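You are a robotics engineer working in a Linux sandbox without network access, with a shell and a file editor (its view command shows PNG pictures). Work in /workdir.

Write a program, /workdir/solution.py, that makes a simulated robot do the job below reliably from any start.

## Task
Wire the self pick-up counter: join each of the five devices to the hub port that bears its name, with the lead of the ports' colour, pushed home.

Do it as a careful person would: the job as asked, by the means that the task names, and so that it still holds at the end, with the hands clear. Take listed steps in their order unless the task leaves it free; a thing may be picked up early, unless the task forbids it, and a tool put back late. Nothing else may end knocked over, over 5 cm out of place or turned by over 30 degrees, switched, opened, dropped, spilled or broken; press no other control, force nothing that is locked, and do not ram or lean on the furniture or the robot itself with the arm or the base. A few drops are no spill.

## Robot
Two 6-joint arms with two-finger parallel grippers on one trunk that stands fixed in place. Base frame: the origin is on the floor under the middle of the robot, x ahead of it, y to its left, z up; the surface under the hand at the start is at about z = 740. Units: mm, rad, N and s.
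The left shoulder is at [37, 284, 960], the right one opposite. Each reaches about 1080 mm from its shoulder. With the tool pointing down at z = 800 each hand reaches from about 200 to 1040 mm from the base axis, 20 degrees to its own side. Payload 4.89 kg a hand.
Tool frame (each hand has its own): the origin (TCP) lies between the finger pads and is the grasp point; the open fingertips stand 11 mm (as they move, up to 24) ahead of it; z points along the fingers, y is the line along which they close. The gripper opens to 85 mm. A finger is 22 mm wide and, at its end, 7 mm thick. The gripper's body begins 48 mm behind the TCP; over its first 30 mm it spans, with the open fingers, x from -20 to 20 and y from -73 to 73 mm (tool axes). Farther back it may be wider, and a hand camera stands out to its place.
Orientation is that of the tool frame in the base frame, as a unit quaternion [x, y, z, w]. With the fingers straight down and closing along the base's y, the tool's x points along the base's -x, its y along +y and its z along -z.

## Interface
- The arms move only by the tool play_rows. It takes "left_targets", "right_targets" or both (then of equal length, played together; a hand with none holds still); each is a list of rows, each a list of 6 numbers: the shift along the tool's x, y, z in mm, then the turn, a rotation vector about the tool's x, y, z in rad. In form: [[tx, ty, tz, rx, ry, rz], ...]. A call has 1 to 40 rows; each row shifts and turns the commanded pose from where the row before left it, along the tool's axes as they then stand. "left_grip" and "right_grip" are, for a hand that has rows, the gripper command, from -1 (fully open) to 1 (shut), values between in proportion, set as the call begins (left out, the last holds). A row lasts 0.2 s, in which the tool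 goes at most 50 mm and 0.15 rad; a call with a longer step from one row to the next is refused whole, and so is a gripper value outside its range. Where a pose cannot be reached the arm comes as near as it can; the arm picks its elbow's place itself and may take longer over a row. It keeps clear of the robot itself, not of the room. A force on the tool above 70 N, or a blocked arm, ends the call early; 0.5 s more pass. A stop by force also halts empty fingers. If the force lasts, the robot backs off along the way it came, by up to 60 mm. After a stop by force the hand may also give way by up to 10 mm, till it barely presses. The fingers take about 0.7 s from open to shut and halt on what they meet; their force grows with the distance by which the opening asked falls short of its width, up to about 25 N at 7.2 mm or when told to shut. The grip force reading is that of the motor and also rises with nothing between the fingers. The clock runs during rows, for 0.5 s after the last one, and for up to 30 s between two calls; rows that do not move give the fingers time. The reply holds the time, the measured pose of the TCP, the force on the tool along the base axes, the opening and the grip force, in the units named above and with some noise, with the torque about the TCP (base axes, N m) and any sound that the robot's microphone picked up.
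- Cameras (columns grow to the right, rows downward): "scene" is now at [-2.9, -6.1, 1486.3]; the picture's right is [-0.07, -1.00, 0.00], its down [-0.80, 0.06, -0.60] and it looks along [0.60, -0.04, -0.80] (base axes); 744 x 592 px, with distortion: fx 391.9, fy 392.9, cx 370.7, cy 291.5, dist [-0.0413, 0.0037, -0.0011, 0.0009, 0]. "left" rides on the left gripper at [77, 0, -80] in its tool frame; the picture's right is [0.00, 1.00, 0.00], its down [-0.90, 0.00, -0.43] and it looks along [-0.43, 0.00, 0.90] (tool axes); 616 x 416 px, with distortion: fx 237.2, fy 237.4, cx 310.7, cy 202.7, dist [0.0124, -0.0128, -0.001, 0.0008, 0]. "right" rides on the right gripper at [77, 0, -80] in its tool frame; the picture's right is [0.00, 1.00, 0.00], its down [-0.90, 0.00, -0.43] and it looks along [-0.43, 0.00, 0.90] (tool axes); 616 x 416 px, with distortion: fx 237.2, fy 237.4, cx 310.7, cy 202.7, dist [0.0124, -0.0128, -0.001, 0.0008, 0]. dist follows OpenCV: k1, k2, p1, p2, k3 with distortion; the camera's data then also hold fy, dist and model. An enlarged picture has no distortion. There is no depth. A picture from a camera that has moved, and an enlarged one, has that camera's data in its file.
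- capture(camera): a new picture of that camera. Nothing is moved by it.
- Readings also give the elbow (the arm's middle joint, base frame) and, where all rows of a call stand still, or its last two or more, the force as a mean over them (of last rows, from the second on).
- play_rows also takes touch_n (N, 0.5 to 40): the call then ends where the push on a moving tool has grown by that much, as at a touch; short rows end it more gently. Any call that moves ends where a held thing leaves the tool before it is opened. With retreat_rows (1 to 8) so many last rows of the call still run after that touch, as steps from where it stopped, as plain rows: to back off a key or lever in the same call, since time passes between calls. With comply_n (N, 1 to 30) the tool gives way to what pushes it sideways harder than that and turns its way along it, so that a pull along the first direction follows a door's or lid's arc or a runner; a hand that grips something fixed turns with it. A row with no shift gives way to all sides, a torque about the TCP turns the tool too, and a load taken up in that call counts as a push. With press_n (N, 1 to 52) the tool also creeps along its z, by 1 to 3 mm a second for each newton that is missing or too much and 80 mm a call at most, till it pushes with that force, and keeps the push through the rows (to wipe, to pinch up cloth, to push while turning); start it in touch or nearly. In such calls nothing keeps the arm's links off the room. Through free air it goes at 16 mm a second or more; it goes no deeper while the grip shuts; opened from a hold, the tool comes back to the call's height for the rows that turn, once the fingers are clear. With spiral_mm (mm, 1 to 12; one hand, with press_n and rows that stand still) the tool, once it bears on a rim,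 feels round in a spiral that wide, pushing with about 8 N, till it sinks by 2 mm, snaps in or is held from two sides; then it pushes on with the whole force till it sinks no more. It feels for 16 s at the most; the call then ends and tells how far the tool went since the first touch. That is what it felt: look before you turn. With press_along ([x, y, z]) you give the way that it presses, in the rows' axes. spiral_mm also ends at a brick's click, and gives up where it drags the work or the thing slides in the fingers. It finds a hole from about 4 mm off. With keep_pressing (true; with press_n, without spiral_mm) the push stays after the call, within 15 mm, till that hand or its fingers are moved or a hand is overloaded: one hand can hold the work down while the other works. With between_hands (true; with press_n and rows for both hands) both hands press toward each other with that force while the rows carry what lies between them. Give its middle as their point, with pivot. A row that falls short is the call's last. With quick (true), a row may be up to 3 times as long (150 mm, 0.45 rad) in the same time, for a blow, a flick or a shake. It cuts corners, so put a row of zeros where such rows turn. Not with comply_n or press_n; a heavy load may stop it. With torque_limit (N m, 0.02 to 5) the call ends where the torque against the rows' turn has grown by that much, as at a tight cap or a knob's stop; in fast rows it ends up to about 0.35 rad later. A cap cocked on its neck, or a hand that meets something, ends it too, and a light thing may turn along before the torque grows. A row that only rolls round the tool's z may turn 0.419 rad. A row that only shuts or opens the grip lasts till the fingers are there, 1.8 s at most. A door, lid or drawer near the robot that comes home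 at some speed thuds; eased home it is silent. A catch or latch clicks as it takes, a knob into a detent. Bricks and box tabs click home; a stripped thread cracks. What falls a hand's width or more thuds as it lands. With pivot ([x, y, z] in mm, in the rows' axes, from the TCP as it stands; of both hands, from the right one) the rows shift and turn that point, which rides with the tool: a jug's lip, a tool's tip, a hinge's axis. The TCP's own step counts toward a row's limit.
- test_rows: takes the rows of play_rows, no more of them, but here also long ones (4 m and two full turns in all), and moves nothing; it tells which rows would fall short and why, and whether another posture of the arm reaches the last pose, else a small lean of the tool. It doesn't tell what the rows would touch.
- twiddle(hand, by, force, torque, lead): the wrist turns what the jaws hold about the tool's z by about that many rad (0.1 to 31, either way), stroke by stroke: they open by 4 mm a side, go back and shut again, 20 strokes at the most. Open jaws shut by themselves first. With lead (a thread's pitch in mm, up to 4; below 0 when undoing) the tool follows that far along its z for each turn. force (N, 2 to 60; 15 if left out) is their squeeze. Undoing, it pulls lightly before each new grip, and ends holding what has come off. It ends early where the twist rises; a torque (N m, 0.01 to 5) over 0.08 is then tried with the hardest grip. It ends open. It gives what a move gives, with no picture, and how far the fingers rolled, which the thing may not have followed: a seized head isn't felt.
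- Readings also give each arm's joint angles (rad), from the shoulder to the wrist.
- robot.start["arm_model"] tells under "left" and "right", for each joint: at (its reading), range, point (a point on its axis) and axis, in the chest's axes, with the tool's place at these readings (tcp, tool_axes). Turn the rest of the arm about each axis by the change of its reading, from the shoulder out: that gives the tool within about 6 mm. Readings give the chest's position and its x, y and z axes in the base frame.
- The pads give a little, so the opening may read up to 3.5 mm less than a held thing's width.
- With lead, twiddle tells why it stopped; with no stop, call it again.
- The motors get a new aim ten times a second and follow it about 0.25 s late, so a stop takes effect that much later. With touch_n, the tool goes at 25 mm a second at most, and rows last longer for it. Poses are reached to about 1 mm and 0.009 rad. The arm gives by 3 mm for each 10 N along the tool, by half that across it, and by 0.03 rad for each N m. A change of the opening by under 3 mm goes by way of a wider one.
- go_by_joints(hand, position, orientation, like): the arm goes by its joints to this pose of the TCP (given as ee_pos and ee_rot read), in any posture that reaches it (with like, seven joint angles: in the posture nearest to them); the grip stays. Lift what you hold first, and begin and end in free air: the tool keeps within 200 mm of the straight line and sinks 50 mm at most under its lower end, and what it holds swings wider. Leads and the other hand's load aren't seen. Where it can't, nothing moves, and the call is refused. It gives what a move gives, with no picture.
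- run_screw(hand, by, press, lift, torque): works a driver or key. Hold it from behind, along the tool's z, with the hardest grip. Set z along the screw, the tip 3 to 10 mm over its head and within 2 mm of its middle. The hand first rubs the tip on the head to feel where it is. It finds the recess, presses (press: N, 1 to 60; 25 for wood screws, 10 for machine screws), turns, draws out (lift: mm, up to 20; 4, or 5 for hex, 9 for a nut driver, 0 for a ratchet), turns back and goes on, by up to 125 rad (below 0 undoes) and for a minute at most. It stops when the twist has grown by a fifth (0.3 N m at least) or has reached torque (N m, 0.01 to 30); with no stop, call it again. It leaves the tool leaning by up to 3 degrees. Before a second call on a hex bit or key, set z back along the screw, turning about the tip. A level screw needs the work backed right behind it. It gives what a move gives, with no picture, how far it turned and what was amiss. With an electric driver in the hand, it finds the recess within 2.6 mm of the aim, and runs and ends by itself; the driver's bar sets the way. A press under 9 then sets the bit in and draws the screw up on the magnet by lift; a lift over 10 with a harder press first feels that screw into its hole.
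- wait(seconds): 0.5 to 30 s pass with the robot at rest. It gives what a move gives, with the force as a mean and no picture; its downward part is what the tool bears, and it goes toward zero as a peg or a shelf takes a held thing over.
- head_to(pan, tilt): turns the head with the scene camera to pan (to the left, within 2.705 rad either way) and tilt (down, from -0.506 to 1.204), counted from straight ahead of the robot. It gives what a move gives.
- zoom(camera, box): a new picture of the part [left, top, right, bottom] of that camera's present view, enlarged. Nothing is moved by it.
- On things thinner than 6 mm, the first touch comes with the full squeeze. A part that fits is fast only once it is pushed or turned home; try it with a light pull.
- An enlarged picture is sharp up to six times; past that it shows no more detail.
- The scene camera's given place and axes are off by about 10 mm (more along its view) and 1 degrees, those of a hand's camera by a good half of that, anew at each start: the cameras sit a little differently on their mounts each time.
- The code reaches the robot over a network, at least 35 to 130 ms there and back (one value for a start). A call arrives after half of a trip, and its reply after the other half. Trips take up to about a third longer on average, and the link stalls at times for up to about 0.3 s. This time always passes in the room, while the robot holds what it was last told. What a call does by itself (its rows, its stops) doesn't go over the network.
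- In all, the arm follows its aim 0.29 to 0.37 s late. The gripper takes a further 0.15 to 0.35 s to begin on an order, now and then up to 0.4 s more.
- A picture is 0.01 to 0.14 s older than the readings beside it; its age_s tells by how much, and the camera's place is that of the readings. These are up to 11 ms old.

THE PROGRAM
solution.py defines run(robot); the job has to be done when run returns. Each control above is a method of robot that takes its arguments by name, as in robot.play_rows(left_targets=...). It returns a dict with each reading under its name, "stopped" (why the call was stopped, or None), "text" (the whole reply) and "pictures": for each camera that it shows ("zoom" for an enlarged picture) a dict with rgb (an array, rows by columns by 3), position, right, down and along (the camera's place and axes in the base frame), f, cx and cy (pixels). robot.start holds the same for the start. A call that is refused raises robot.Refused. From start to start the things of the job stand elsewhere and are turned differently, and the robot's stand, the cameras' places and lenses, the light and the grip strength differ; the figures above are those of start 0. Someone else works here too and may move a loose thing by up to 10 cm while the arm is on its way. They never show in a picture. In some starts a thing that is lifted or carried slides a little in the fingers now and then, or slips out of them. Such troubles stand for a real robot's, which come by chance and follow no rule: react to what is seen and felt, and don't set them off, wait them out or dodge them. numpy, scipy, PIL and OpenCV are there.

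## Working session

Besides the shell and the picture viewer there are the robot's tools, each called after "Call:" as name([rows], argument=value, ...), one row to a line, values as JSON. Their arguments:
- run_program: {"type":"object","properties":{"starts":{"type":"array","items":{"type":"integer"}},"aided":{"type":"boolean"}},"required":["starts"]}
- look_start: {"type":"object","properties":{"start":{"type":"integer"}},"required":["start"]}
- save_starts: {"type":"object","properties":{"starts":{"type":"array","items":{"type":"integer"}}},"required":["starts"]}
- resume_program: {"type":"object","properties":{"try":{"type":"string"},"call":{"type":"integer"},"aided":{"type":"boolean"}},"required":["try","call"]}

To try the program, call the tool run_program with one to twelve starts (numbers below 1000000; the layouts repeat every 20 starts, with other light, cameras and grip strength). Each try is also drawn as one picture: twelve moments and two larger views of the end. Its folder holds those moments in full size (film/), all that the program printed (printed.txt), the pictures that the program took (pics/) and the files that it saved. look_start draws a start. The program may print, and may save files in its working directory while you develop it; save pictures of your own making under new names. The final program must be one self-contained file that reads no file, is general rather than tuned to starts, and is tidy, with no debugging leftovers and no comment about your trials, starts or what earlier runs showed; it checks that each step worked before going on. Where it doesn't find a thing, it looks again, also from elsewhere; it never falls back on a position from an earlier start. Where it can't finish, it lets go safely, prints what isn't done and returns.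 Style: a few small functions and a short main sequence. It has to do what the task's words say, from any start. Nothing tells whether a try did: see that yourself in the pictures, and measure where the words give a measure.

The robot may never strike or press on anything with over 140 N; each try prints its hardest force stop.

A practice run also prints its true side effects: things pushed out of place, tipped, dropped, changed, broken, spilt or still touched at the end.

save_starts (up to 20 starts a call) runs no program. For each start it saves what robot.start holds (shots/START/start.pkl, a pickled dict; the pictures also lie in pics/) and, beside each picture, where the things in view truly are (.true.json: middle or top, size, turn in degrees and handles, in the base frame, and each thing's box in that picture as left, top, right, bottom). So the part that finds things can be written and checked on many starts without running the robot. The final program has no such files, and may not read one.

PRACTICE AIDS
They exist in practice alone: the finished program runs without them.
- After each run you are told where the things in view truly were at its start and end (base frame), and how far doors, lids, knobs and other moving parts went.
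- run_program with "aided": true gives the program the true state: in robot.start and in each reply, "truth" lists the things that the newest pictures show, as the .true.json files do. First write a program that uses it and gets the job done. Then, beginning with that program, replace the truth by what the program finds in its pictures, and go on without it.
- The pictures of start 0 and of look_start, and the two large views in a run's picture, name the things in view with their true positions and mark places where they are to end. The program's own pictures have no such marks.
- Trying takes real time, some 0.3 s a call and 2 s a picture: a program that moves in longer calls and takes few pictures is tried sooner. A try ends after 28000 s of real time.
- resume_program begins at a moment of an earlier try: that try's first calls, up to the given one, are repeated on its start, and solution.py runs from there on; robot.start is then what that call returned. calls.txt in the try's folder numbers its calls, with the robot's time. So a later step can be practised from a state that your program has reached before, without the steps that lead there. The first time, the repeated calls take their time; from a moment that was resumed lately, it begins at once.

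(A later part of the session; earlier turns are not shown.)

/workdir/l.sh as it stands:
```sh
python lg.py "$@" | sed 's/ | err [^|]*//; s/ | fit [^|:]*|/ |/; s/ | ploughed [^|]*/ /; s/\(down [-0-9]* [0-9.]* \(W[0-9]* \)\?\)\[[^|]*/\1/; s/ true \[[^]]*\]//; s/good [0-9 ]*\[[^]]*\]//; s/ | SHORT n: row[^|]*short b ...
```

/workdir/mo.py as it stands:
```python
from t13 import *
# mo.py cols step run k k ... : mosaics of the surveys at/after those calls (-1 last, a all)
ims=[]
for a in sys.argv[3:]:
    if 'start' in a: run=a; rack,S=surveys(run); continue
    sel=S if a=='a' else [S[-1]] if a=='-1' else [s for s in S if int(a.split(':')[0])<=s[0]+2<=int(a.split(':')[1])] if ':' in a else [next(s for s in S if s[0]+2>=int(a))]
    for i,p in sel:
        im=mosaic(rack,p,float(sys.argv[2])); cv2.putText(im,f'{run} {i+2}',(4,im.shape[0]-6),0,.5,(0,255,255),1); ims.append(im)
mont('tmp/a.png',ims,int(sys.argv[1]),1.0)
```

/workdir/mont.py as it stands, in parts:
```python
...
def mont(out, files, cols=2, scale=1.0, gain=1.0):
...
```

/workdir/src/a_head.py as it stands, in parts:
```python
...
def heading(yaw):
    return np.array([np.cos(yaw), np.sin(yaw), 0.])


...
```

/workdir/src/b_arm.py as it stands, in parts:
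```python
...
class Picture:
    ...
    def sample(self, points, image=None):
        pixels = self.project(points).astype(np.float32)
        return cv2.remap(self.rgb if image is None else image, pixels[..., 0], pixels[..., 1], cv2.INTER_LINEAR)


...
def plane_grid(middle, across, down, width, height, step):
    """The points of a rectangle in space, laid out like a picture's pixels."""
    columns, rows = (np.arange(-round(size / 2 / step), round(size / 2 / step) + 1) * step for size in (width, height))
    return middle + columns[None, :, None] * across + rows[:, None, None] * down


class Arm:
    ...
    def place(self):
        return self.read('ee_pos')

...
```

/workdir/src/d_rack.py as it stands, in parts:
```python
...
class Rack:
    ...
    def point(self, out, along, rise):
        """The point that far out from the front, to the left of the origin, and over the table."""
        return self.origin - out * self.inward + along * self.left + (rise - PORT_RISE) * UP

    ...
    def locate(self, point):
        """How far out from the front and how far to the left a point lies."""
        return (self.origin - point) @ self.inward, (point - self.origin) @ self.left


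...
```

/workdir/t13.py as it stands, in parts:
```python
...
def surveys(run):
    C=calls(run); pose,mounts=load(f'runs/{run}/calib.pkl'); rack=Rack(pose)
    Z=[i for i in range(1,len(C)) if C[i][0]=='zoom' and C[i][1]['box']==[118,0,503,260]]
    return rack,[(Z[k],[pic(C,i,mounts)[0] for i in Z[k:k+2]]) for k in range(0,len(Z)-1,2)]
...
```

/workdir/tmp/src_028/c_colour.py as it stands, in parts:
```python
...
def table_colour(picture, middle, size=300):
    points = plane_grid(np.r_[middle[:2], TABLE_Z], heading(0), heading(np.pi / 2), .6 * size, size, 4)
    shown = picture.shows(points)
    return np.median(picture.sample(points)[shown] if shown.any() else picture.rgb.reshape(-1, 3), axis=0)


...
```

Call:
run_program(starts=[110,111,112,113,114,115,116,117,118,119,121], aided=false)

```text
start 110: the program ran to its end; ended at 657 s after 351 calls; force stops 0; side effects: none; picture: runs/030_start110/film.png
truly, at the start (base frame, mm): red lead middle [400.0, 19.0, 743.0]; red plug middle [396.0, 271.0, 746.0], turned 1.0 degrees; red plug middle [405.0, -233.0, 746.0], turned -179.0 degrees; purple lead middle [348.0, -133.0, 742.0]; purple plug middle [370.0, 98.0, 745.0], turned -5.0 degrees; purple plug middle [327.0, -363.0, 745.0], turned 175.0 degrees; yellow lead middle [419.0, -96.0, 743.0]; yellow plug middle [429.0, 147.0, 746.0], turned -3.0 degrees; yellow plug middle [408.0, -339.0, 746.0], turned 178.0 degrees; green lead middle [263.0, -38.0, 742.0]; green plug middle [267.0, 227.0, 745.0], turned -1.0 degrees; green plug middle [259.0, -301.0, 745.0], turned 179.0 degrees; white lead middle [251.0, 42.0, 742.0]; white plug middle [258.0, 302.0, 745.0], turned -1.0 degrees; white plug middle [246.0, -218.0, 745.0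], turned 179.0 degrees; battery middle [361.0, -517.0, 767.0], turned -90.0 degrees
truly, at the end (base frame, mm): red lead middle [339.0, 172.0, 755.0]; red plug middle [462.0, 265.0, 775.0], turned -90.0 degrees; red plug middle [462.0, 63.0, 775.0], turned -90.0 degrees; purple lead middle [343.0, -135.0, 757.0]; purple plug middle [461.0, -69.0, 775.0], turned -90.0 degrees; purple plug middle [461.0, -192.0, 775.0], turned -90.0 degrees; yellow lead middle [337.0, 97.0, 756.0]; yellow plug middle [463.0, 160.0, 775.0], turned -90.0 degrees; yellow plug middle [463.0, 19.0, 775.0], turned -90.0 degrees; green lead middle [337.0, -243.0, 754.0]; green plug middle [464.0, -113.0, 775.0], turned -90.0 degrees; green plug middle [464.0, -366.0, 775.0], turned -90.0 degrees; white lead middle [338.0, -156.0, 758.0]; white plug middle [460.0, -25.0, 775.0], turned -90.0 degrees; white plug middle [460.0, -281.0, 775.0], turned -90.0 degrees; battery middle [361.0, -621.0, 767.0], turned -90.0 degrees
All five leads are plugged in.

start 111: the program ran to its end; ended at 623 s after 317 calls; force stops 0; side effects: none; picture: runs/030_start111/film.png
truly, at the start (base frame, mm): red lead middle [453.0, 56.0, 743.0]; red plug middle [422.0, 305.0, 746.0], turned 7.0 degrees; red plug middle [486.0, -194.0, 746.0], turned -173.0 degrees; purple lead middle [419.0, -132.0, 742.0]; purple plug middle [407.0, 99.0, 745.0], turned 3.0 degrees; purple plug middle [433.0, -363.0, 745.0], turned -177.0 degrees; yellow lead middle [346.0, -20.0, 744.0]; yellow plug middle [328.0, 219.0, 746.0], turned -11.0 degrees; yellow plug middle [375.0, -257.0, 746.0], turned 177.0 degrees; green lead middle [357.0, -73.0, 742.0]; green plug middle [401.0, 187.0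, 745.0], turned -10.0 degrees; green plug middle [313.0, -332.0, 745.0], turned 171.0 degrees; white lead middle [281.0, 3.0, 742.0]; white plug middle [274.0, 263.0, 745.0], turned 2.0 degrees; white plug middle [289.0, -257.0, 745.0], turned -178.0 degrees; battery middle [411.0, -517.0, 767.0], turned -90.0 degrees
truly, at the end (base frame, mm): red lead middle [389.0, 174.0, 754.0]; red plug middle [512.0, 265.0, 775.0], turned -90.0 degrees; red plug middle [512.0, 63.0, 775.0], turned -90.0 degrees; purple lead middle [396.0, -143.0, 756.0]; purple plug middle [511.0, -69.0, 775.0], turned -90.0 degrees; purple plug middle [511.0, -192.0, 775.0], turned -90.0 degrees; yellow lead middle [387.0, 90.0, 755.0]; yellow plug middle [513.0, 160.0, 775.0], turned -90.0 degrees; yellow plug middle [514.0, 19.0, 775.0], turned -90.0 degrees; green lead middle [386.0, -242.0, 755.0]; green plug middle [514.0, -113.0, 775.0], turned -90.0 degrees; green plug middle [514.0, -366.0, 775.0], turned -90.0 degrees; white lead middle [387.0, -156.0, 756.0]; white plug middle [510.0, -25.0, 775.0], turned -90.0 degrees; white plug middle [510.0, -281.0, 775.0], turned -90.0 degrees; battery middle [411.0, -621.0, 767.0], turned -90.0 degrees
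All five leads are plugged in.

start 112: the program ran to its end; ended at 605 s after 322 calls; force stops 0; side effects: none; picture: runs/030_start112/film.png
truly, at the start (base frame, mm): red lead middle [481.0, 113.0, 743.0]; red plug middle [473.0, 365.0, 746.0], turned 2.0 degrees; red plug middle [491.0, -138.0, 746.0], turned -178.0 degrees; purple lead middle [460.0, 43.0, 742.0]; purple plug middle [461.0, 274.0, 745.0], turned 0.0 degrees; purple plug middle [460.0, -189.0, 745.0], turned 180.0 degrees; yellow lead middle [414.0, 138.0, 743.0]; yellow plug middle [427.0, 381.0, 746.0], turned -3.0 degrees; yellow plug middle [399.0, -105.0, 746.0], turned 177.0 degrees; green lead middle [350.0, -2.0, 744.0]; green plug middle [368.0, 257.0, 746.0], turned -18.0 degrees; green plug middle [366.0, -262.0, 745.0], turned 179.0 degrees; white lead middle [343.0, 107.0, 744.0]; white plug middle [370.0, 365.0, 745.0], turned -2.0 degrees; white plug middle [357.0, -147.0, 747.0], turned -168.0 degrees; battery middle [461.0, -417.0, 767.0], turned -90.0 degrees
truly, at the end (base frame, mm): red lead middle [439.0, 273.0, 754.0]; red plug middle [562.0, 365.0, 775.0], turned -90.0 degrees; red plug middle [562.0, 163.0, 775.0], turned -90.0 degrees; purple lead middle [445.0, -40.0, 756.0]; purple plug middle [561.0, 31.0, 775.0], turned -90.0 degrees; purple plug middle [562.0, -92.0, 775.0], turned -90.0 degrees; yellow lead middle [437.0, 197.0, 756.0]; yellow plug middle [563.0, 260.0, 775.0], turned -90.0 degrees; yellow plug middle [563.0, 119.0, 775.0], turned -90.0 degrees; green lead middle [437.0, -140.0, 757.0]; green plug middle [564.0, -13.0, 775.0], turned 0.0 degrees; green plug middle [564.0, -266.0, 775.0], turned -90.0 degrees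; white lead middle [421.0, -147.0, 751.0]; white plug middle [560.0, -181.0, 775.0], turned -90.0 degrees; white plug middle [386.0, -273.0, 747.0], turned 179.0 degrees; battery middle [461.0, -573.0, 767.0], turned -90.0 degrees
Not plugged home: white at the hub, white at the device

start 113: the program ran to its end; ended at 590 s after 295 calls; force stops 0; side effects: none; picture: runs/030_start113/film.png
truly, at the start (base frame, mm): red lead middle [554.0, 46.0, 743.0]; red plug middle [541.0, 298.0, 746.0], turned 3.0 degrees; red plug middle [561.0, -206.0, 746.0], turned 179.0 degrees; purple lead middle [557.0, -129.0, 742.0]; purple plug middle [527.0, 100.0, 745.0], turned 8.0 degrees; purple plug middle [589.0, -358.0, 745.0], turned -172.0 degrees; yellow lead middle [479.0, -25.0, 743.0]; yellow plug middle [495.0, 217.0, 746.0], turned 1.0 degrees; yellow plug middle [460.0, -267.0, 746.0], turned 176.0 degrees; green lead middle [513.0, -137.0, 743.0]; green plug middle [484.0, 126.0, 746.0], turned 10.0 degrees; green plug middle [538.0, -400.0, 745.0], turned -174.0 degrees; white lead middle [411.0, 50.0, 742.0]; white plug middle [415.0, 310.0, 745.0], turned -1.0 degrees; white plug middle [409.0, -210.0, 745.0], turned 179.0 degrees; battery middle [511.0, -467.0, 767.0], turned -90.0 degrees
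truly, at the end (base frame, mm): red lead middle [489.0, 222.0, 755.0]; red plug middle [612.0, 315.0, 775.0], turned -90.0 degrees; red plug middle [612.0, 113.0, 775.0], turned -90.0 degrees; purple lead middle [494.0, -85.0, 757.0]; purple plug middle [612.0, -19.0, 775.0], turned -90.0 degrees; purple plug middle [611.0, -142.0, 775.0], turned -90.0 degrees; yellow lead middle [498.0, 121.0, 762.0]; yellow plug middle [613.0, 210.0, 775.0], turned -90.0 degrees; yellow plug middle [614.0, 69.0, 775.0], turned -90.0 degrees; green lead middle [487.0, -195.0, 755.0]; green plug middle [614.0, -63.0, 775.0], turned -90.0 degrees; green plug middle [614.0, -316.0, 775.0], turned -90.0 degrees; white lead middle [488.0, -106.0, 757.0]; white plug middle [610.0, 25.0, 775.0], turned -90.0 degrees; white plug middle [610.0, -231.0, 775.0], turned -90.0 degrees; tag barrel middle [421.0, -623.0, 772.0], turned -90.0 degrees
All five leads are plugged in.

start 114: the program ran to its end; ended at 608 s after 306 calls; force stops 0; side effects: none; picture: runs/030_start114/film.png
truly, at the start (base frame, mm): red lead middle [516.0, 143.0, 743.0]; red plug middle [537.0, 394.0, 746.0], turned -5.0 degrees; red plug middle [496.0, -108.0, 746.0], turned 175.0 degrees; purple lead middle [473.0, 21.0, 743.0]; purple plug middle [451.0, 252.0, 747.0], turned 5.0 degrees; purple plug middle [499.0, -209.0, 745.0], turned -174.0 degrees; yellow lead middle [438.0, 215.0, 743.0]; yellow plug middle [476.0, 455.0, 746.0], turned -9.0 degrees; yellow plug middle [403.0, -26.0, 746.0], turned 177.0 degrees; green lead middle [380.0, 63.0, 742.0]; green plug middle [397.0, 325.0, 745.0], turned -3.0 degrees; green plug middle [361.0, -198.0, 745.0], turned 178.0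 degrees; white lead middle [358.0, 102.0, 743.0]; white plug middle [321.0, 359.0, 745.0], turned 10.0 degrees; white plug middle [420.0, -150.0, 745.0], turned -167.0 degrees
truly, at the end (base frame, mm): red lead middle [438.0, 321.0, 755.0]; red plug middle [562.0, 415.0, 775.0], turned -90.0 degrees; red plug middle [562.0, 213.0, 775.0], turned -90.0 degrees; purple lead middle [444.0, 16.0, 755.0]; purple plug middle [561.0, 81.0, 775.0], turned -90.0 degrees; purple plug middle [562.0, -42.0, 775.0], turned -90.0 degrees; yellow lead middle [437.0, 234.0, 756.0]; yellow plug middle [563.0, 310.0, 775.0], turned -90.0 degrees; yellow plug middle [563.0, 169.0, 775.0], turned -90.0 degrees; green lead middle [436.0, -87.0, 756.0]; green plug middle [564.0, 37.0, 775.0], turned -90.0 degrees; green plug middle [564.0, -216.0, 775.0], turned -90.0 degrees; white lead middle [438.0, -6.0, 758.0]; white plug middle [560.0, 125.0, 775.0], turned -90.0 degrees; white plug middle [560.0, -131.0, 775.0], turned -90.0 degrees; battery middle [461.0, -523.0, 767.0], turned -90.0 degrees
All five leads are plugged in.

start 115: the program ran to its end; ended at 537 s after 280 calls; force stops 0; side effects: none; picture: runs/030_start115/film.png
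truly, at the start (base frame, mm): red lead middle [456.0, 149.0, 743.0]; red plug middle [437.0, 400.0, 746.0], turned 5.0 degrees; red plug middle [478.0, -102.0, 746.0], turned -175.0 degrees; purple lead middle [417.0, -34.0, 742.0]; purple plug middle [394.0, 197.0, 745.0], turned 6.0 degrees; purple plug middle [442.0, -263.0, 745.0], turned -174.0 degrees; yellow lead middle [352.0, 161.0, 743.0]; yellow plug middle [329.0, 403.0, 746.0], turned 5.0 degrees; yellow plug middle [373.0, -82.0, 746.0], turned -175.0 degrees; green lead middle [440.0, 70.0, 742.0]; green plug middle [418.0, 334.0, 745.0], turned 5.0 degrees; green plug middle [461.0, -192.0, 745.0], turned -175.0 degrees; white lead middle [274.0, 123.0, 742.0]; white plug middle [281.0, 383.0, 745.0], turned -1.0 degrees; white plug middle [268.0, -137.0, 745.0], turned 179.0 degrees; battery middle [411.0, -367.0, 767.0], turned -90.0 degrees
truly, at the end (base frame, mm): red lead middle [388.0, 324.0, 753.0]; red plug middle [511.0, 415.0, 774.0], turned -90.0 degrees; red plug middle [512.0, 213.0, 775.0], turned -90.0 degrees; purple lead middle [393.0, 18.0, 757.0]; purple plug middle [511.0, 81.0, 775.0], turned -90.0 degrees; purple plug middle [511.0, -42.0, 775.0], turned -90.0 degrees; yellow lead middle [386.0, 240.0, 756.0]; yellow plug middle [513.0, 310.0, 775.0], turned -90.0 degrees; yellow plug middle [513.0, 169.0, 775.0], turned -90.0 degrees; green lead middle [387.0, -89.0, 754.0]; green plug middle [514.0, 37.0, 775.0], turned -90.0 degrees; green plug middle [514.0, -216.0, 775.0], turned -90.0 degrees; white lead middle [388.0, -6.0, 757.0]; white plug middle [510.0, 125.0, 775.0], turned -90.0 degrees; white plug middle [510.0, -131.0, 775.0], turned -90.0 degrees; battery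 middle [411.0, -523.0, 767.0], turned -90.0 degrees
All five leads are plugged in.

start 116: the program ran to its end; ended at 721 s after 384 calls; force stops 0; side effects: none; picture: runs/030_start116/film.png
truly, at the start (base frame, mm): red lead middle [374.0, 109.0, 743.0]; red plug middle [349.0, 359.0, 746.0], turned 6.0 degrees; red plug middle [399.0, -142.0, 746.0], turned -174.0 degrees; purple lead middle [417.0, -89.0, 742.0]; purple plug middle [435.0, 142.0, 745.0], turned -4.0 degrees; purple plug middle [399.0, -319.0, 745.0], turned 176.0 degrees; yellow lead middle [337.0, -29.0, 744.0]; yellow plug middle [344.0, 210.0, 746.0], turned -5.0 degrees; yellow plug middle [309.0, -261.0, 746.0], turned 154.0 degrees; green lead middle [312.0, -115.0, 742.0]; green plug middle [363.0, 143.0, 745.0], turned -10.0 degrees; green plug middle [251.0, -371.0, 745.0], turned 165.0 degrees; white lead middle [238.0, 52.0, 742.0]; white plug middle [248.0, 312.0, 745.0], turned -2.0 degrees; white plug middle [229.0, -208.0, 745.0], turned 178.0 degrees
truly, at the end (base frame, mm): red lead middle [338.0, 219.0, 755.0]; red plug middle [462.0, 315.0, 775.0], turned -90.0 degrees; red plug middle [462.0, 113.0, 775.0], turned -90.0 degrees; purple lead middle [344.0, -81.0, 754.0]; purple plug middle [461.0, -19.0, 775.0], turned -90.0 degrees; purple plug middle [461.0, -142.0, 775.0], turned -90.0 degrees; yellow lead middle [336.0, 142.0, 756.0]; yellow plug middle [464.0, 210.0, 775.0], turned -90.0 degrees; yellow plug middle [464.0, 69.0, 775.0], turned -90.0 degrees; green lead middle [382.0, -148.0, 758.0]; green plug middle [464.0, -63.0, 775.0], turned -90.0 degrees; green plug middle [464.0, -316.0, 775.0], turned -90.0 degrees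; white lead middle [339.0, -107.0, 757.0]; white plug middle [460.0, 25.0, 775.0], turned -90.0 degrees; white plug middle [460.0, -231.0, 775.0], turned -90.0 degrees; battery middle [361.0, -623.0, 767.0], turned -90.0 degrees
All five leads are plugged in.

start 117: the program ran to its end; ended at 533 s after 269 calls; force stops 0; side effects: none; picture: runs/030_start117/film.png
truly, at the start (base frame, mm): red lead middle [501.0, -19.0, 743.0]; red plug middle [480.0, 232.0, 746.0], turned 11.0 degrees; red plug middle [516.0, -271.0, 746.0], turned -176.0 degrees; purple lead middle [427.0, -141.0, 742.0]; purple plug middle [437.0, 91.0, 745.0], turned -2.0 degrees; purple plug middle [417.0, -372.0, 745.0], turned 178.0 degrees; yellow lead middle [458.0, -11.0, 743.0]; yellow plug middle [433.0, 231.0, 746.0], turned 6.0 degrees; yellow plug middle [481.0, -254.0, 747.0], turned -173.0 degrees; green lead middle [476.0, -184.0, 742.0]; green plug middle [469.0, 78.0, 745.0], turned 3.0 degrees; green plug middle [478.0, -446.0, 745.0], turned 179.0 degrees; white lead middle [342.0, -32.0, 742.0]; white plug middle [338.0, 228.0, 745.0], turned 1.0 degrees; white plug middle [347.0, -292.0, 745.0], turned -179.0 degrees; battery middle [461.0, -517.0, 767.0], turned -90.0 degrees
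truly, at the end (base frame, mm): red lead middle [438.0, 167.0, 755.0]; red plug middle [562.0, 265.0, 775.0], turned -90.0 degrees; red plug middle [562.0, 63.0, 775.0], turned -90.0 degrees; purple lead middle [444.0, -139.0, 757.0]; purple plug middle [562.0, -69.0, 775.0], turned -90.0 degrees; purple plug middle [562.0, -192.0, 775.0], turned -90.0 degrees; yellow lead middle [436.0, 89.0, 756.0]; yellow plug middle [564.0, 160.0, 775.0], turned -90.0 degrees; yellow plug middle [564.0, 19.0, 775.0], turned -90.0 degrees; green lead middle [437.0, -238.0, 754.0]; green plug middle [564.0, -113.0, 775.0], turned -90.0 degrees; green plug middle [564.0, -366.0, 775.0], turned -90.0 degrees; white lead middle [438.0, -156.0, 757.0]; white plug middle [560.0, -25.0, 775.0], turned -90.0 degrees; white plug middle [560.0, -281.0, 775.0], turned -90.0 degrees; battery middle [461.0, -621.0, 767.0], turned -90.0 degrees
All five leads are plugged in.

start 118: the program ran to its end; ended at 569 s after 292 calls; force stops 0; side effects: none; picture: runs/030_start118/film.png
truly, at the start (base frame, mm): red lead middle [608.0, 121.0, 743.0]; red plug middle [628.0, 370.0, 746.0], turned -6.0 degrees; red plug middle [592.0, -128.0, 746.0], turned 179.0 degrees; purple lead middle [608.0, 8.0, 742.0]; purple plug middle [642.0, 234.0, 745.0], turned -2.0 degrees; purple plug middle [548.0, -212.0, 745.0], turned 170.0 degrees; yellow lead middle [516.0, 148.0, 743.0]; yellow plug middle [515.0, 392.0, 746.0], turned 0.0 degrees; yellow plug middle [514.0, -95.0, 746.0], turned 180.0 degrees; green lead middle [503.0, -75.0, 742.0]; green plug middle [497.0, 190.0, 745.0], turned 1.0 degrees; green plug middle [507.0, -338.0, 745.0], turned -179.0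 degrees; white lead middle [424.0, 81.0, 742.0]; white plug middle [417.0, 341.0, 745.0], turned 2.0 degrees; white plug middle [433.0, -179.0, 745.0], turned -178.0 degrees; battery middle [561.0, -417.0, 767.0], turned -90.0 degrees
truly, at the end (base frame, mm): red lead middle [539.0, 264.0, 755.0]; red plug middle [662.0, 365.0, 775.0], turned -90.0 degrees; red plug middle [662.0, 163.0, 775.0], turned -90.0 degrees; purple lead middle [543.0, -30.0, 758.0]; purple plug middle [662.0, 31.0, 775.0], turned -90.0 degrees; purple plug middle [661.0, -92.0, 775.0], turned -90.0 degrees; yellow lead middle [537.0, 190.0, 756.0]; yellow plug middle [664.0, 260.0, 775.0], turned -90.0 degrees; yellow plug middle [664.0, 119.0, 775.0], turned -90.0 degrees; green lead middle [537.0, -143.0, 754.0]; green plug middle [664.0, -13.0, 775.0], turned -90.0 degrees; green plug middle [664.0, -266.0, 775.0], turned -90.0 degrees; white lead middle [539.0, -52.0, 755.0]; white plug middle [660.0, 75.0, 775.0], turned -90.0 degrees; white plug middle [660.0, -181.0, 775.0], turned -90.0 degrees; tag barrel middle [471.0, -573.0, 772.0], turned -90.0 degrees
All five leads are plugged in.

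start 119: the program ran to its end; ended at 584 s after 290 calls; force stops 0; side effects: none; picture: runs/030_start119/film.png
truly, at the start (base frame, mm): red lead middle [441.0, 156.0, 743.0]; red plug middle [404.0, 405.0, 746.0], turned 8.0 degrees; red plug middle [476.0, -94.0, 746.0], turned -172.0 degrees; purple lead middle [381.0, -25.0, 742.0]; purple plug middle [396.0, 206.0, 745.0], turned -5.0 degrees; purple plug middle [363.0, -255.0, 745.0], turned 175.0 degrees; yellow lead middle [433.0, 55.0, 743.0]; yellow plug middle [401.0, 296.0, 746.0], turned 11.0 degrees; yellow plug middle [452.0, -189.0, 746.0], turned -173.0 degrees; green lead middle [331.0, -81.0, 742.0]; green plug middle [311.0, 182.0, 745.0], turned 4.0 degrees; green plug middle [351.0, -345.0, 745.0], turned -173.0 degrees; white lead middle [275.0, 140.0, 742.0]; white plug middle [278.0, 400.0, 745.0], turned -1.0 degrees; white plug middle [274.0, -120.0, 745.0], turned 179.0 degrees; battery middle [411.0, -417.0, 767.0], turned -90.0 degrees
truly, at the end (base frame, mm): red lead middle [389.0, 259.0, 755.0]; red plug middle [512.0, 365.0, 775.0], turned -90.0 degrees; red plug middle [512.0, 163.0, 775.0], turned -90.0 degrees; purple lead middle [394.0, -28.0, 755.0]; purple plug middle [511.0, 31.0, 775.0], turned -90.0 degrees; purple plug middle [512.0, -92.0, 775.0], turned -90.0 degrees; yellow lead middle [387.0, 183.0, 757.0]; yellow plug middle [513.0, 260.0, 775.0], turned -90.0 degrees; yellow plug middle [513.0, 119.0, 775.0], turned -90.0 degrees; green lead middle [387.0, -142.0, 756.0]; green plug middle [514.0, -13.0, 775.0], turned -90.0 degrees; green plug middle [514.0, -266.0, 775.0], turned -90.0 degrees; white lead middle [388.0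, -57.0, 757.0]; white plug middle [510.0, 75.0, 775.0], turned -90.0 degrees; white plug middle [510.0, -181.0, 775.0], turned -90.0 degrees; battery middle [411.0, -573.0, 767.0], turned -90.0 degrees
All five leads are plugged in.

start 121: the program ran to its end; ended at 553 s after 297 calls; force stops 0; side effects: none; picture: runs/030_start121/film.png
truly, at the start (base frame, mm): red lead middle [489.0, 75.0, 743.0]; red plug middle [480.0, 327.0, 746.0], turned 1.0 degrees; red plug middle [501.0, -177.0, 746.0], turned 178.0 degrees; purple lead middle [443.0, -72.0, 742.0]; purple plug middle [431.0, 160.0, 745.0], turned 4.0 degrees; purple plug middle [457.0, -302.0, 745.0], turned -177.0 degrees; yellow lead middle [451.0, 135.0, 743.0]; yellow plug middle [418.0, 376.0, 746.0], turned 7.0 degrees; yellow plug middle [467.0, -107.0, 746.0], turned 179.0 degrees; green lead middle [352.0, 66.0, 742.0]; green plug middle [331.0, 329.0, 745.0], turned 4.0 degrees; green plug middle [371.0, -197.0, 745.0], turned -176.0 degrees; white lead middle [273.0, -25.0, 742.0]; white plug middle [277.0, 235.0, 745.0], turned -1.0 degrees; white plug middle [271.0, -285.0, 745.0], turned 179.0 degrees; battery middle [411.0, -417.0, 767.0], turned -90.0 degrees
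truly, at the end (base frame, mm): red lead middle [389.0, 268.0, 755.0]; red plug middle [512.0, 365.0, 775.0], turned -90.0 degrees; red plug middle [512.0, 163.0, 775.0], turned -90.0 degrees; purple lead middle [393.0, -27.0, 757.0]; purple plug middle [511.0, 31.0, 775.0], turned -90.0 degrees; purple plug middle [512.0, -92.0, 775.0], turned -90.0 degrees; yellow lead middle [386.0, 189.0, 756.0]; yellow plug middle [513.0, 260.0, 775.0], turned -90.0 degrees; yellow plug middle [513.0, 119.0, 775.0], turned -90.0 degrees; green lead middle [387.0, -144.0, 754.0]; green plug middle [514.0, -13.0, 775.0], turned -90.0 degrees; green plug middle [514.0, -266.0, 775.0], turned -90.0 degrees; white lead middle [388.0, -55.0, 757.0]; white plug middle [510.0, 75.0, 775.0], turned -90.0 degrees; white plug middle [510.0, -181.0, 775.0], turned -90.0 degrees; battery middle [411.0, -573.0, 767.0], turned -90.0 degrees
All five leads are plugged in.
```

```bash
cd /workdir && sh l.sh 030; sed -n '/PLUG white/,$p' runs/030_start112/log.txt | cut -c1-170 | tail -32; python mo.py 3 1.6 030_start112 150:330
```

```text
030_start110 [29]y [53] yellow [69. 131.] t0 (3, '') | down -6 3.4 | slid -11.2 | grip 15.2 | rejected [74]yP [98]r [122]rP [146] green [217. -274.] t0 (9, '') | down 0 0 | slid -0.4 | grip 11.3 SHORT 5.0 mm and 0.105 rad) [175]gD [200]g [223] purple [150. -339.] t0 (7, '') SHORT 5.0 mm and 0.035 rad) | down 2 0.3 | slid 1.2 | grip 17.3 | push [0.2 -0.1 0.4] SNAP [249] purple [144. -69.] t0 (5, '') | down 0 0 | grip 9.9 | ONSIDE [272]pP [296]w [322]w GAPS [-1.2, -0.8, -1.6, -1.2, -1.6, 0.4, -0.4, 0.4, 0.4, 0.0] 
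030_start111 [29]y [53] yellow [138. 116.] t0 (3, '') | down 42 3.0 | grip 11.8 | ONSIDE [77]yP [101]r [125]r [148]p [172]p [195]g [220]g [243] white [237. -234.] t0 (8, '') | down 0 0 | slid 2.0 | grip 14.0 | STOP stopped in row 8 (right hand): the held thing left the tool [264]wP [288]w GAPS [-0.4, 0.0, -0.8, -0.4, -0.8, 0.4, 0.0, 0.4, 0.0, -0.4] 
030_start112 [29]y [53]y [76]r [100]rP [124]p [148]p [171] white [208. 290.] t0 (8, 'D') SHORT 7.0 mm and 0.017 rad) | down 8 2.9 | slid -1.6 | grip 14.2 | push [0.8 -0.3 -1.2] SNAP [198]g [221]g SURVEY [0, 1, 2, 3, 5, 6, 7, 9] under:pg GAPS [0.8, 1.2, 0.8, 1.2, -0.8, -0.8, -0.8, -1.2] GAPS [0.8, 1.2, 0.4, 0.8, -0.4, 0.0, -0.4, -0.4] GAPS [0.8, 0.8, 0.4, 0.8, -0.4, 0.0, 0.0, -0.4] GAPS [0.8, 0.8, 0.8, 0.8, -0.4, -0.4, -0.4, -0.8] GAPS [0.8, 1.2, 0.8, 1.2, -0.8, -0.8, -0.8, -1.2] 
030_start113 [29]y [53] yellow [150. 116.] t0 (3, '') | down -22 2.7 | slid -12.0 | grip 15.5 | rejected [74]yP [98]r [122]rP [146] purple [48. -294.] t0 (7, '') | down 0 0 | slid 1.2 | grip 17.6 | push [-8.5 -0.7 -1.4] | spiral SNAP [172]pP [196]g [219]gP [243]w [266]w GAPS [-0.4, 0.0, -0.4, 0.0, -0.4, 0.0, 0.0, 0.0, -0.4, 0.0] 
030_start114 [29]y [53]y [76]r [91]r [115]rP [139]p [163]p [186]g [209] green [160. -5.] t0 (6, '') | down -28 3.3 W48 | STOP stopped in row 4 (left hand): the held thing left the tool | grip 0.2 | rejected [229]gP [253]wP [277]w GAPS [-0.4, -0.4, -0.8, -0.4, -0.8, 0.0, -0.4, -0.4, -0.4, -0.4] 
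030_start115 [29]y [56]y [80]r [105]rP [130]g [154]g [178]p [202]p [226]w [250]w GAPS [-0.8, -0.8, -1.2, -0.8, -0.4, 0.0, -0.4, -0.4, -0.4, -0.4] 
030_start116 [29]yP [54] yellow [123. 122.] t0 (3, '') | down -44 1.1 | grip 2.7 | rejected [74] yellow [100. 96.] t1 (3, '') | down -44 1.3 | grip 6.3 | rejected [94]yP [118] red [122. 324.] t0 (0, '') SHORT 7.0 mm and 0.052 rad) | down 0 0 | slid 0.0 | grip 11.9 | push [0.5 0.2 -0.7] SNAP [142]rP [166] green [216. -354.] t0 (9, '') SHORT 18.0 mm and 0.0 rad) | down 0 0 | slid -0.8 | grip 11.3 SHORT 3.0 mm and 0.07 rad) [194]pP [218]p [241]gD [266]gP [294]w [314]w [332]w [355]w GAPS [1.2, 0.8, 0.0, 0.4, 0.0, 0.0, 0.0, 0.0, 0.4, 0.0] 
030_start117 [29]y [53]yP [77]r [101]rP [125]g [148]g [171]p [194]p [217]w [240]w GAPS [0.0, 0.0, 0.0, 0.0, -0.4, 0.8, 0.4, 0.4, 0.0, 0.0] 
030_start118 [29]y [53] yellow [158. 119.] t0 (3, '') | down -32 2.4 | slid -17.2 | grip 15.1 | rejected [74]yP [98]r [122]rP [146]g [169]gP [193]w [216]w [239]p [263]p GAPS [0.4, 0.4, 0.0, 0.4, 0.4, -0.4, -0.8, -0.4, -0.4, -0.8] 
030_start119 [29]y [53]yP [77]r [101]r [124]pP [148]p [171]g [194] green [165. 2.] t0 (6, '') | down -28 2.9 W48 | grip 0.0 | rejected [214]g [237]w [261]w GAPS [-0.4, -0.4, -0.8, -0.4, -0.8, 1.2, 0.8, 0.8, 0.4, 0.4] 
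030_start121 [29]y [53]yP [77]r [100]rP [125]rP [149]p [173]p [196]g [219]gP [243]w [268]w GAPS [-0.4, -0.4, -0.8, -0.8, -1.2, -0.4, -0.8, -0.4, -0.8, -0.8]
[204]   fit right [ 261.3 -323.9] z4.8 ypr [-86.  -0.   3.] doubt 0.009
[205]   down 0 0 
[211]   slid 0.0 
[211]   grip 10.9
[215]   push [ 1.  0. -0.] SNAP
[221] SURVEY [0, 1, 2, 3, 5, 7, 9] under: g(241,-109,80 d0.02)
[221] PLUG green [ 241. -110.] tries 0 (6, '')
[227]   fit right [ 241.8 -109.6] z5.5 ypr [77. -0. 87.] doubt 0.006
[228]   down 0 0 
[234]   slid 0.4 
[234]   grip 10.8
[238]   push [ 0.  -0.1  0.1] SNAP
[244] SURVEY [0, 1, 2, 3, 5, 6, 7, 9] under:pg 
[248] SURVEY [0, 1, 2, 3, 5, 6, 7, 9] under:pg 
[252] SURVEY [0, 1, 2, 3, 5, 6, 7, 9] under:pg 
[256] SURVEY [0, 1, 2, 3, 5, 6, 7, 9] under:pg 
[260] GAPS [0.8, 1.2, 0.4, 0.8, -0.4, 0.0, -0.4, -0.4]
[264] SURVEY [0, 1, 2, 3, 5, 6, 7, 9] under:pg 
[268] SURVEY [0, 1, 2, 3, 5, 6, 7, 9] under:g 
[272] SURVEY [0, 1, 2, 3, 5, 6, 7, 9] under:pg 
[276] SURVEY [0, 1, 2, 3, 5, 6, 7, 9] under:pg 
[280] GAPS [0.8, 0.8, 0.4, 0.8, -0.4, 0.0, 0.0, -0.4]
[284] SURVEY [0, 1, 2, 3, 5, 6, 7, 9] under:pg 
[288] SURVEY [0, 1, 2, 3, 5, 6, 7, 9] under:pg 
[292] SURVEY [0, 1, 2, 3, 5, 6, 7, 9] under:pg 
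[296] SURVEY [0, 1, 2, 3, 5, 6, 7, 9] under:pg 
[300] GAPS [0.8, 0.8, 0.8, 0.8, -0.4, -0.4, -0.4, -0.8]
[304] SURVEY [0, 1, 2, 3, 5, 6, 7, 9] under:pg 
[308] SURVEY [0, 1, 2, 3, 5, 6, 7, 9] under:pg 
[312] SURVEY [0, 1, 2, 3, 5, 6, 7, 9] under: 
[316] SURVEY [0, 1, 2, 3, 5, 6, 7, 9] under:pg 
[320] GAPS [0.8, 1.2, 0.8, 1.2, -0.8, -0.8, -0.8, -1.2]
```

View /workdir/tmp/a.png

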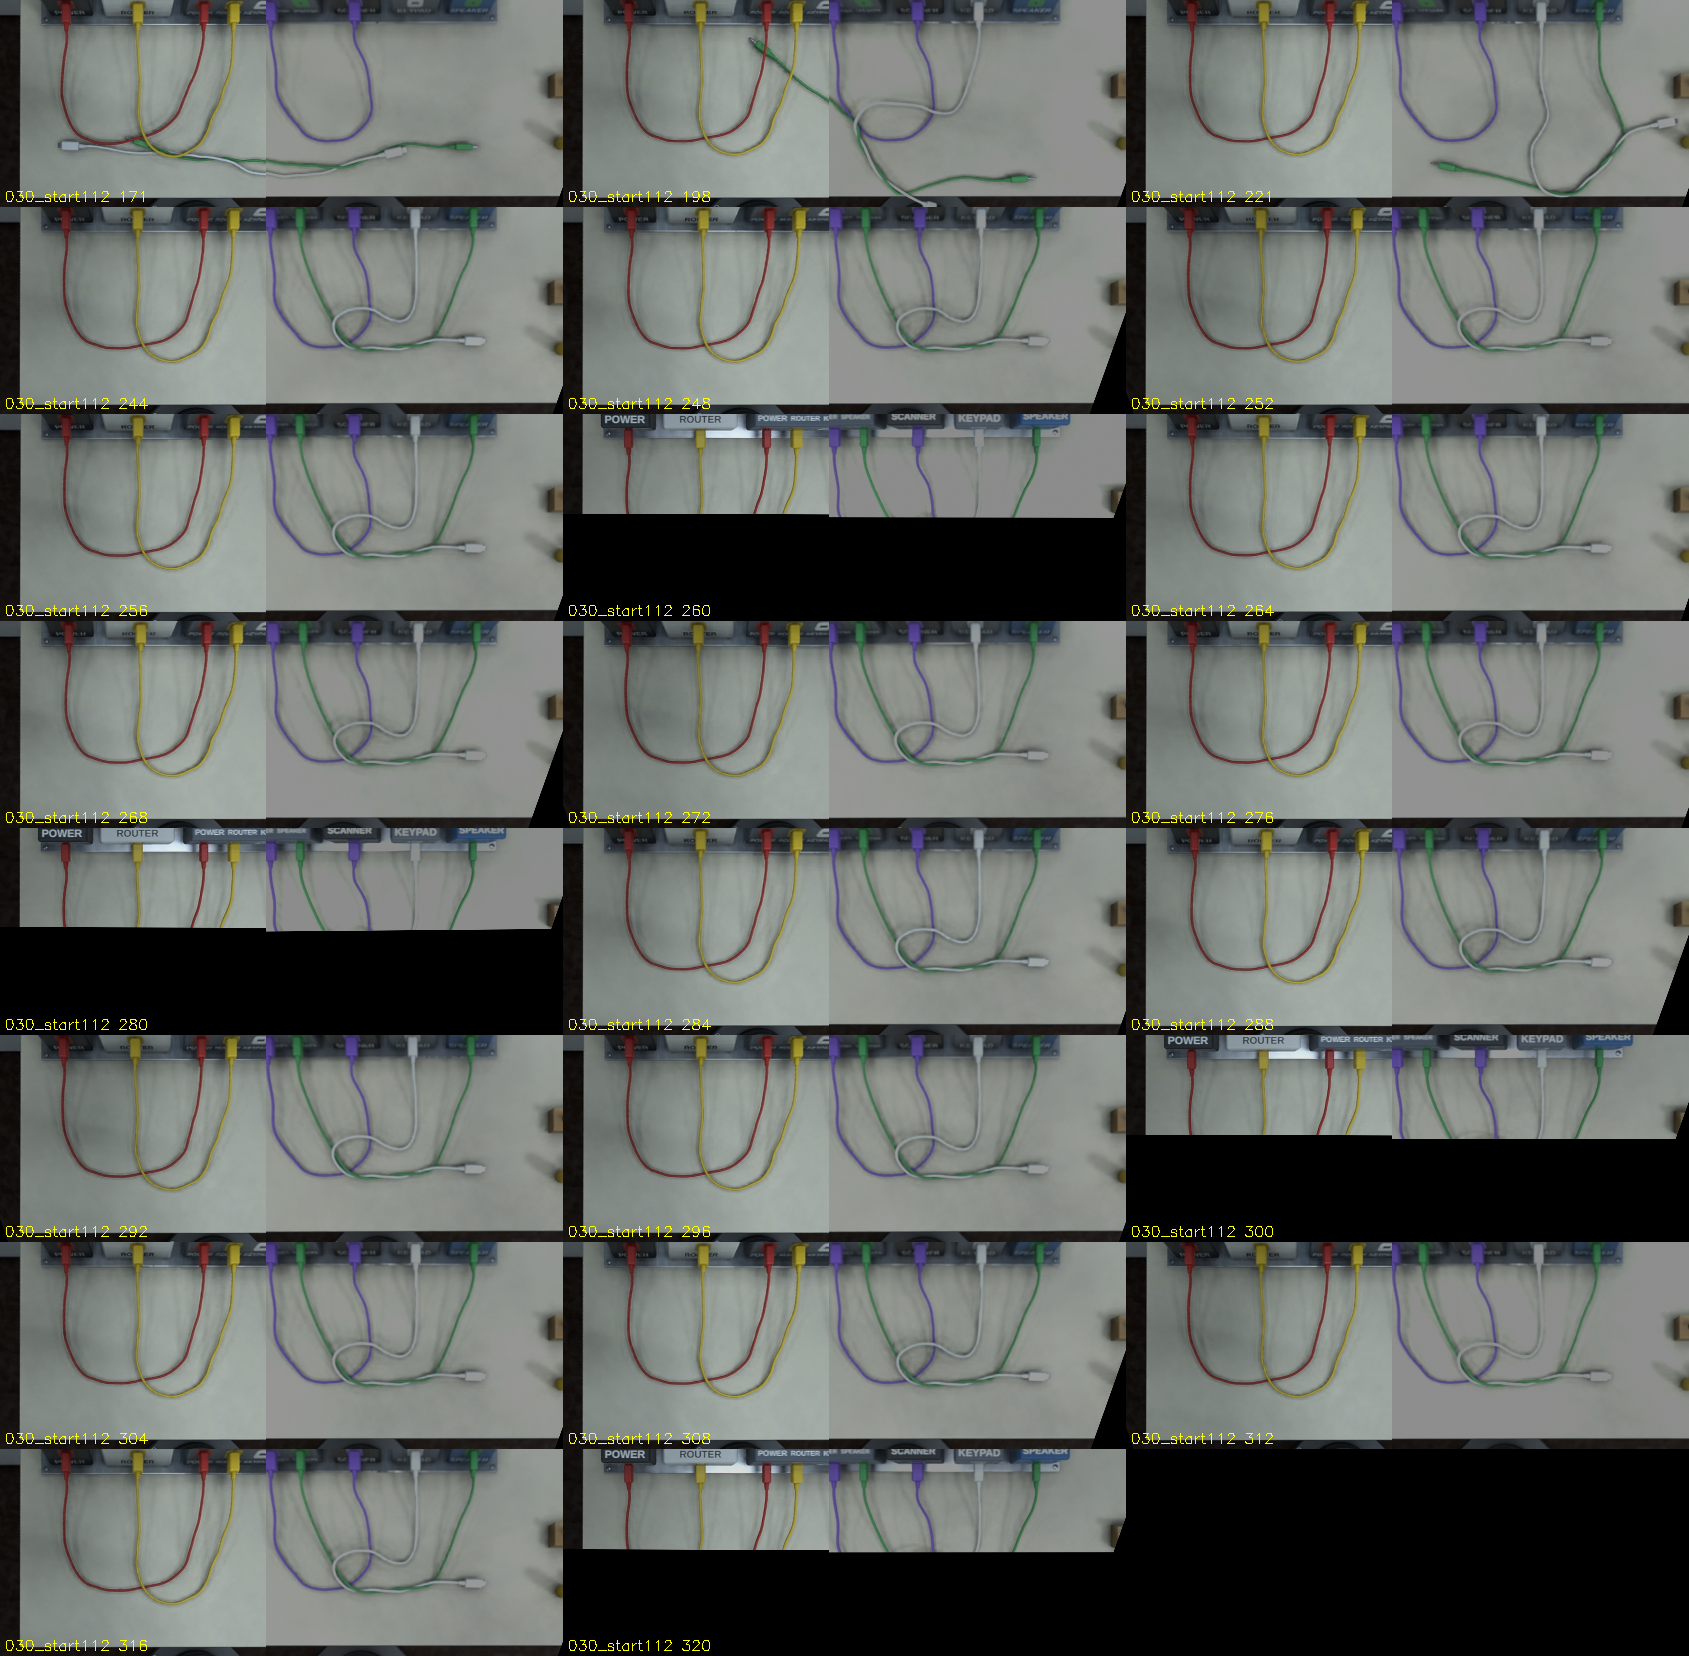

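```bash
cd /workdir && python - <<'E'
from t13 import *
rack,S=surveys('030_start112')
ims=[]
for i,pics in S[6:12]+S[-2:]:
    for p in pics:
        s=rack.locate(p.place)[1]
        t=table_colour(p,rack.point(145,s,0),360)
        if s<0:
            w=p.sample(plane_grid(np.array([386.,-273,752]),heading(0),heading(np.pi/2),4,10,1)).reshape(-1,3).mean(0)
            d=p.sample(plane_grid(rack.point(18,-256,40),heading(0),heading(np.pi/2),8,6,1)).reshape(-1,3).mean(0)
            print(i,'R table',t,'loose',w.round(),'seated',d.round(),'max',p.rgb.max((0,1)),'sat',(p.rgb.max(-1)>250).mean().round(2))
            ims.append(p.rgb.astype(np.uint8)[...,::-1].copy())
        else: print(i,'L table',t,end='  ')
mont('tmp/a.png',ims[3:5]+ims[-2:],2,1.0)
# brightness in all runs
import os
for d in sorted(glob.glob('runs/02[2-9]_*')+glob.glob('runs/030_*')):
    run=d.split('/')[1]; rack,S=surveys(run); pics=sorted(S[0][1],key=lambda p:-p.place[1])
    print(run[1:3]+'/'+run[9:],[int(table_colour(p,rack.point(145,rack.locate(p.place)[1],0),360).max()) for p in pics],end=' ')
E
```

```text
169 L table [141.012 148.312 142.742]  169 R table [235.924 244.335 234.628] loose [227. 236. 227.] seated [ 86.  96. 104.] max [255. 255. 255.] sat 0.24
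196 R table [243.375 252.066 242.   ] loose [242. 250. 243.] seated [252. 255. 255.] max [255. 255. 255.] sat 0.46
196 L table [145.533 153.301 147.439]  219 R table [234.906 243.281 233.312] loose [234. 242. 235.] seated [246. 255. 255.] max [255. 255. 255.] sat 0.3
219 L table [140.078 147.197 141.414]  242 R table [218.865 226.551 216.877] loose [251. 255. 255.] seated [230. 249. 255.] max [255. 255. 255.] sat 0.01
242 L table [142.086 149.32  143.344]  246 R table [239.008 247.316 237.453] loose [255. 255. 255.] seated [252. 255. 255.] max [255. 255. 255.] sat 0.4
246 L table [134.949 142.055 136.863]  250 R table [242.047 250.08  240.039] loose [255. 255. 255.] seated [249. 255. 255.] max [255. 255. 255.] sat 0.39
250 L table [146.188 153.938 147.272]  314 R table [233.375 241.398 231.576] loose [255. 255. 255.] seated [240. 254. 255.] max [255. 255. 255.] sat 0.24
314 L table [141.542 148.859 142.875]  318 R table [228.75  236.861 227.711] loose [0. 0. 0.] seated [238. 254. 255.] max [255. 255. 255.] sat 0.08
318 L table [157.156 165.471 158.762]  22/0 [133, 154] 22/10 [152, 154] 22/12 [137, 138] 22/13 [136, 174] 22/7 [119, 136] 22/8 [147, 124] 23/1 [111, 149] 23/10 [163, 170] 23/11 [136, 155] 23/14 [102, 131] 23/16 [139, 176] 23/18 [134, 131] 23/2 [132, 146] 23/9 [119, 143] 24/1 [111, 149] 24/14 [102, 131] 24/15 [134, 143] 24/17 [142, 149] 24/18 [134, 131] 24/19 [137, 137] 24/6 [140, 132] 24/9 [119, 144] 25/1 [111, 149] 25/14 [109, 130] 25/15 [136, 148] 25/18 [134, 131] 25/6 [139, 132] 25/9 [119, 143] 26/18 [134, 131] 26/23 [173, 148] 26/27 [146, 124] 26/32 [136, 166] 26/38 [173, 160] 26/58 [169, 172] 27/18 [134, 131] 27/23 [174, 141] 27/32 [136, 166] 27/38 [128, 151] 27/52 [157, 181] 27/58 [170, 172] 28/22 [189, 192] 28/25 [186, 139] 28/28 [143, 148] 28/31 [141,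 160] 28/33 [119, 138] 28/34 [160, 163] 29/100 [139, 135] 29/101 [130, 144] 29/102 [129, 143] 29/103 [157, 150] 29/104 [162, 169] 29/105 [127, 123] 29/106 [131, 135] 29/107 [120, 163] 29/108 [140, 148] 29/109 [119, 147] 30/110 [168, 176] 30/111 [147, 135] 30/112 [149, 215] 30/113 [149, 161] 30/114 [122, 151] 30/115 [136, 147] 30/116 [138, 176] 30/117 [144, 159] 30/118 [131, 136] 30/119 [143, 158] 30/121 [139, 165] 
```

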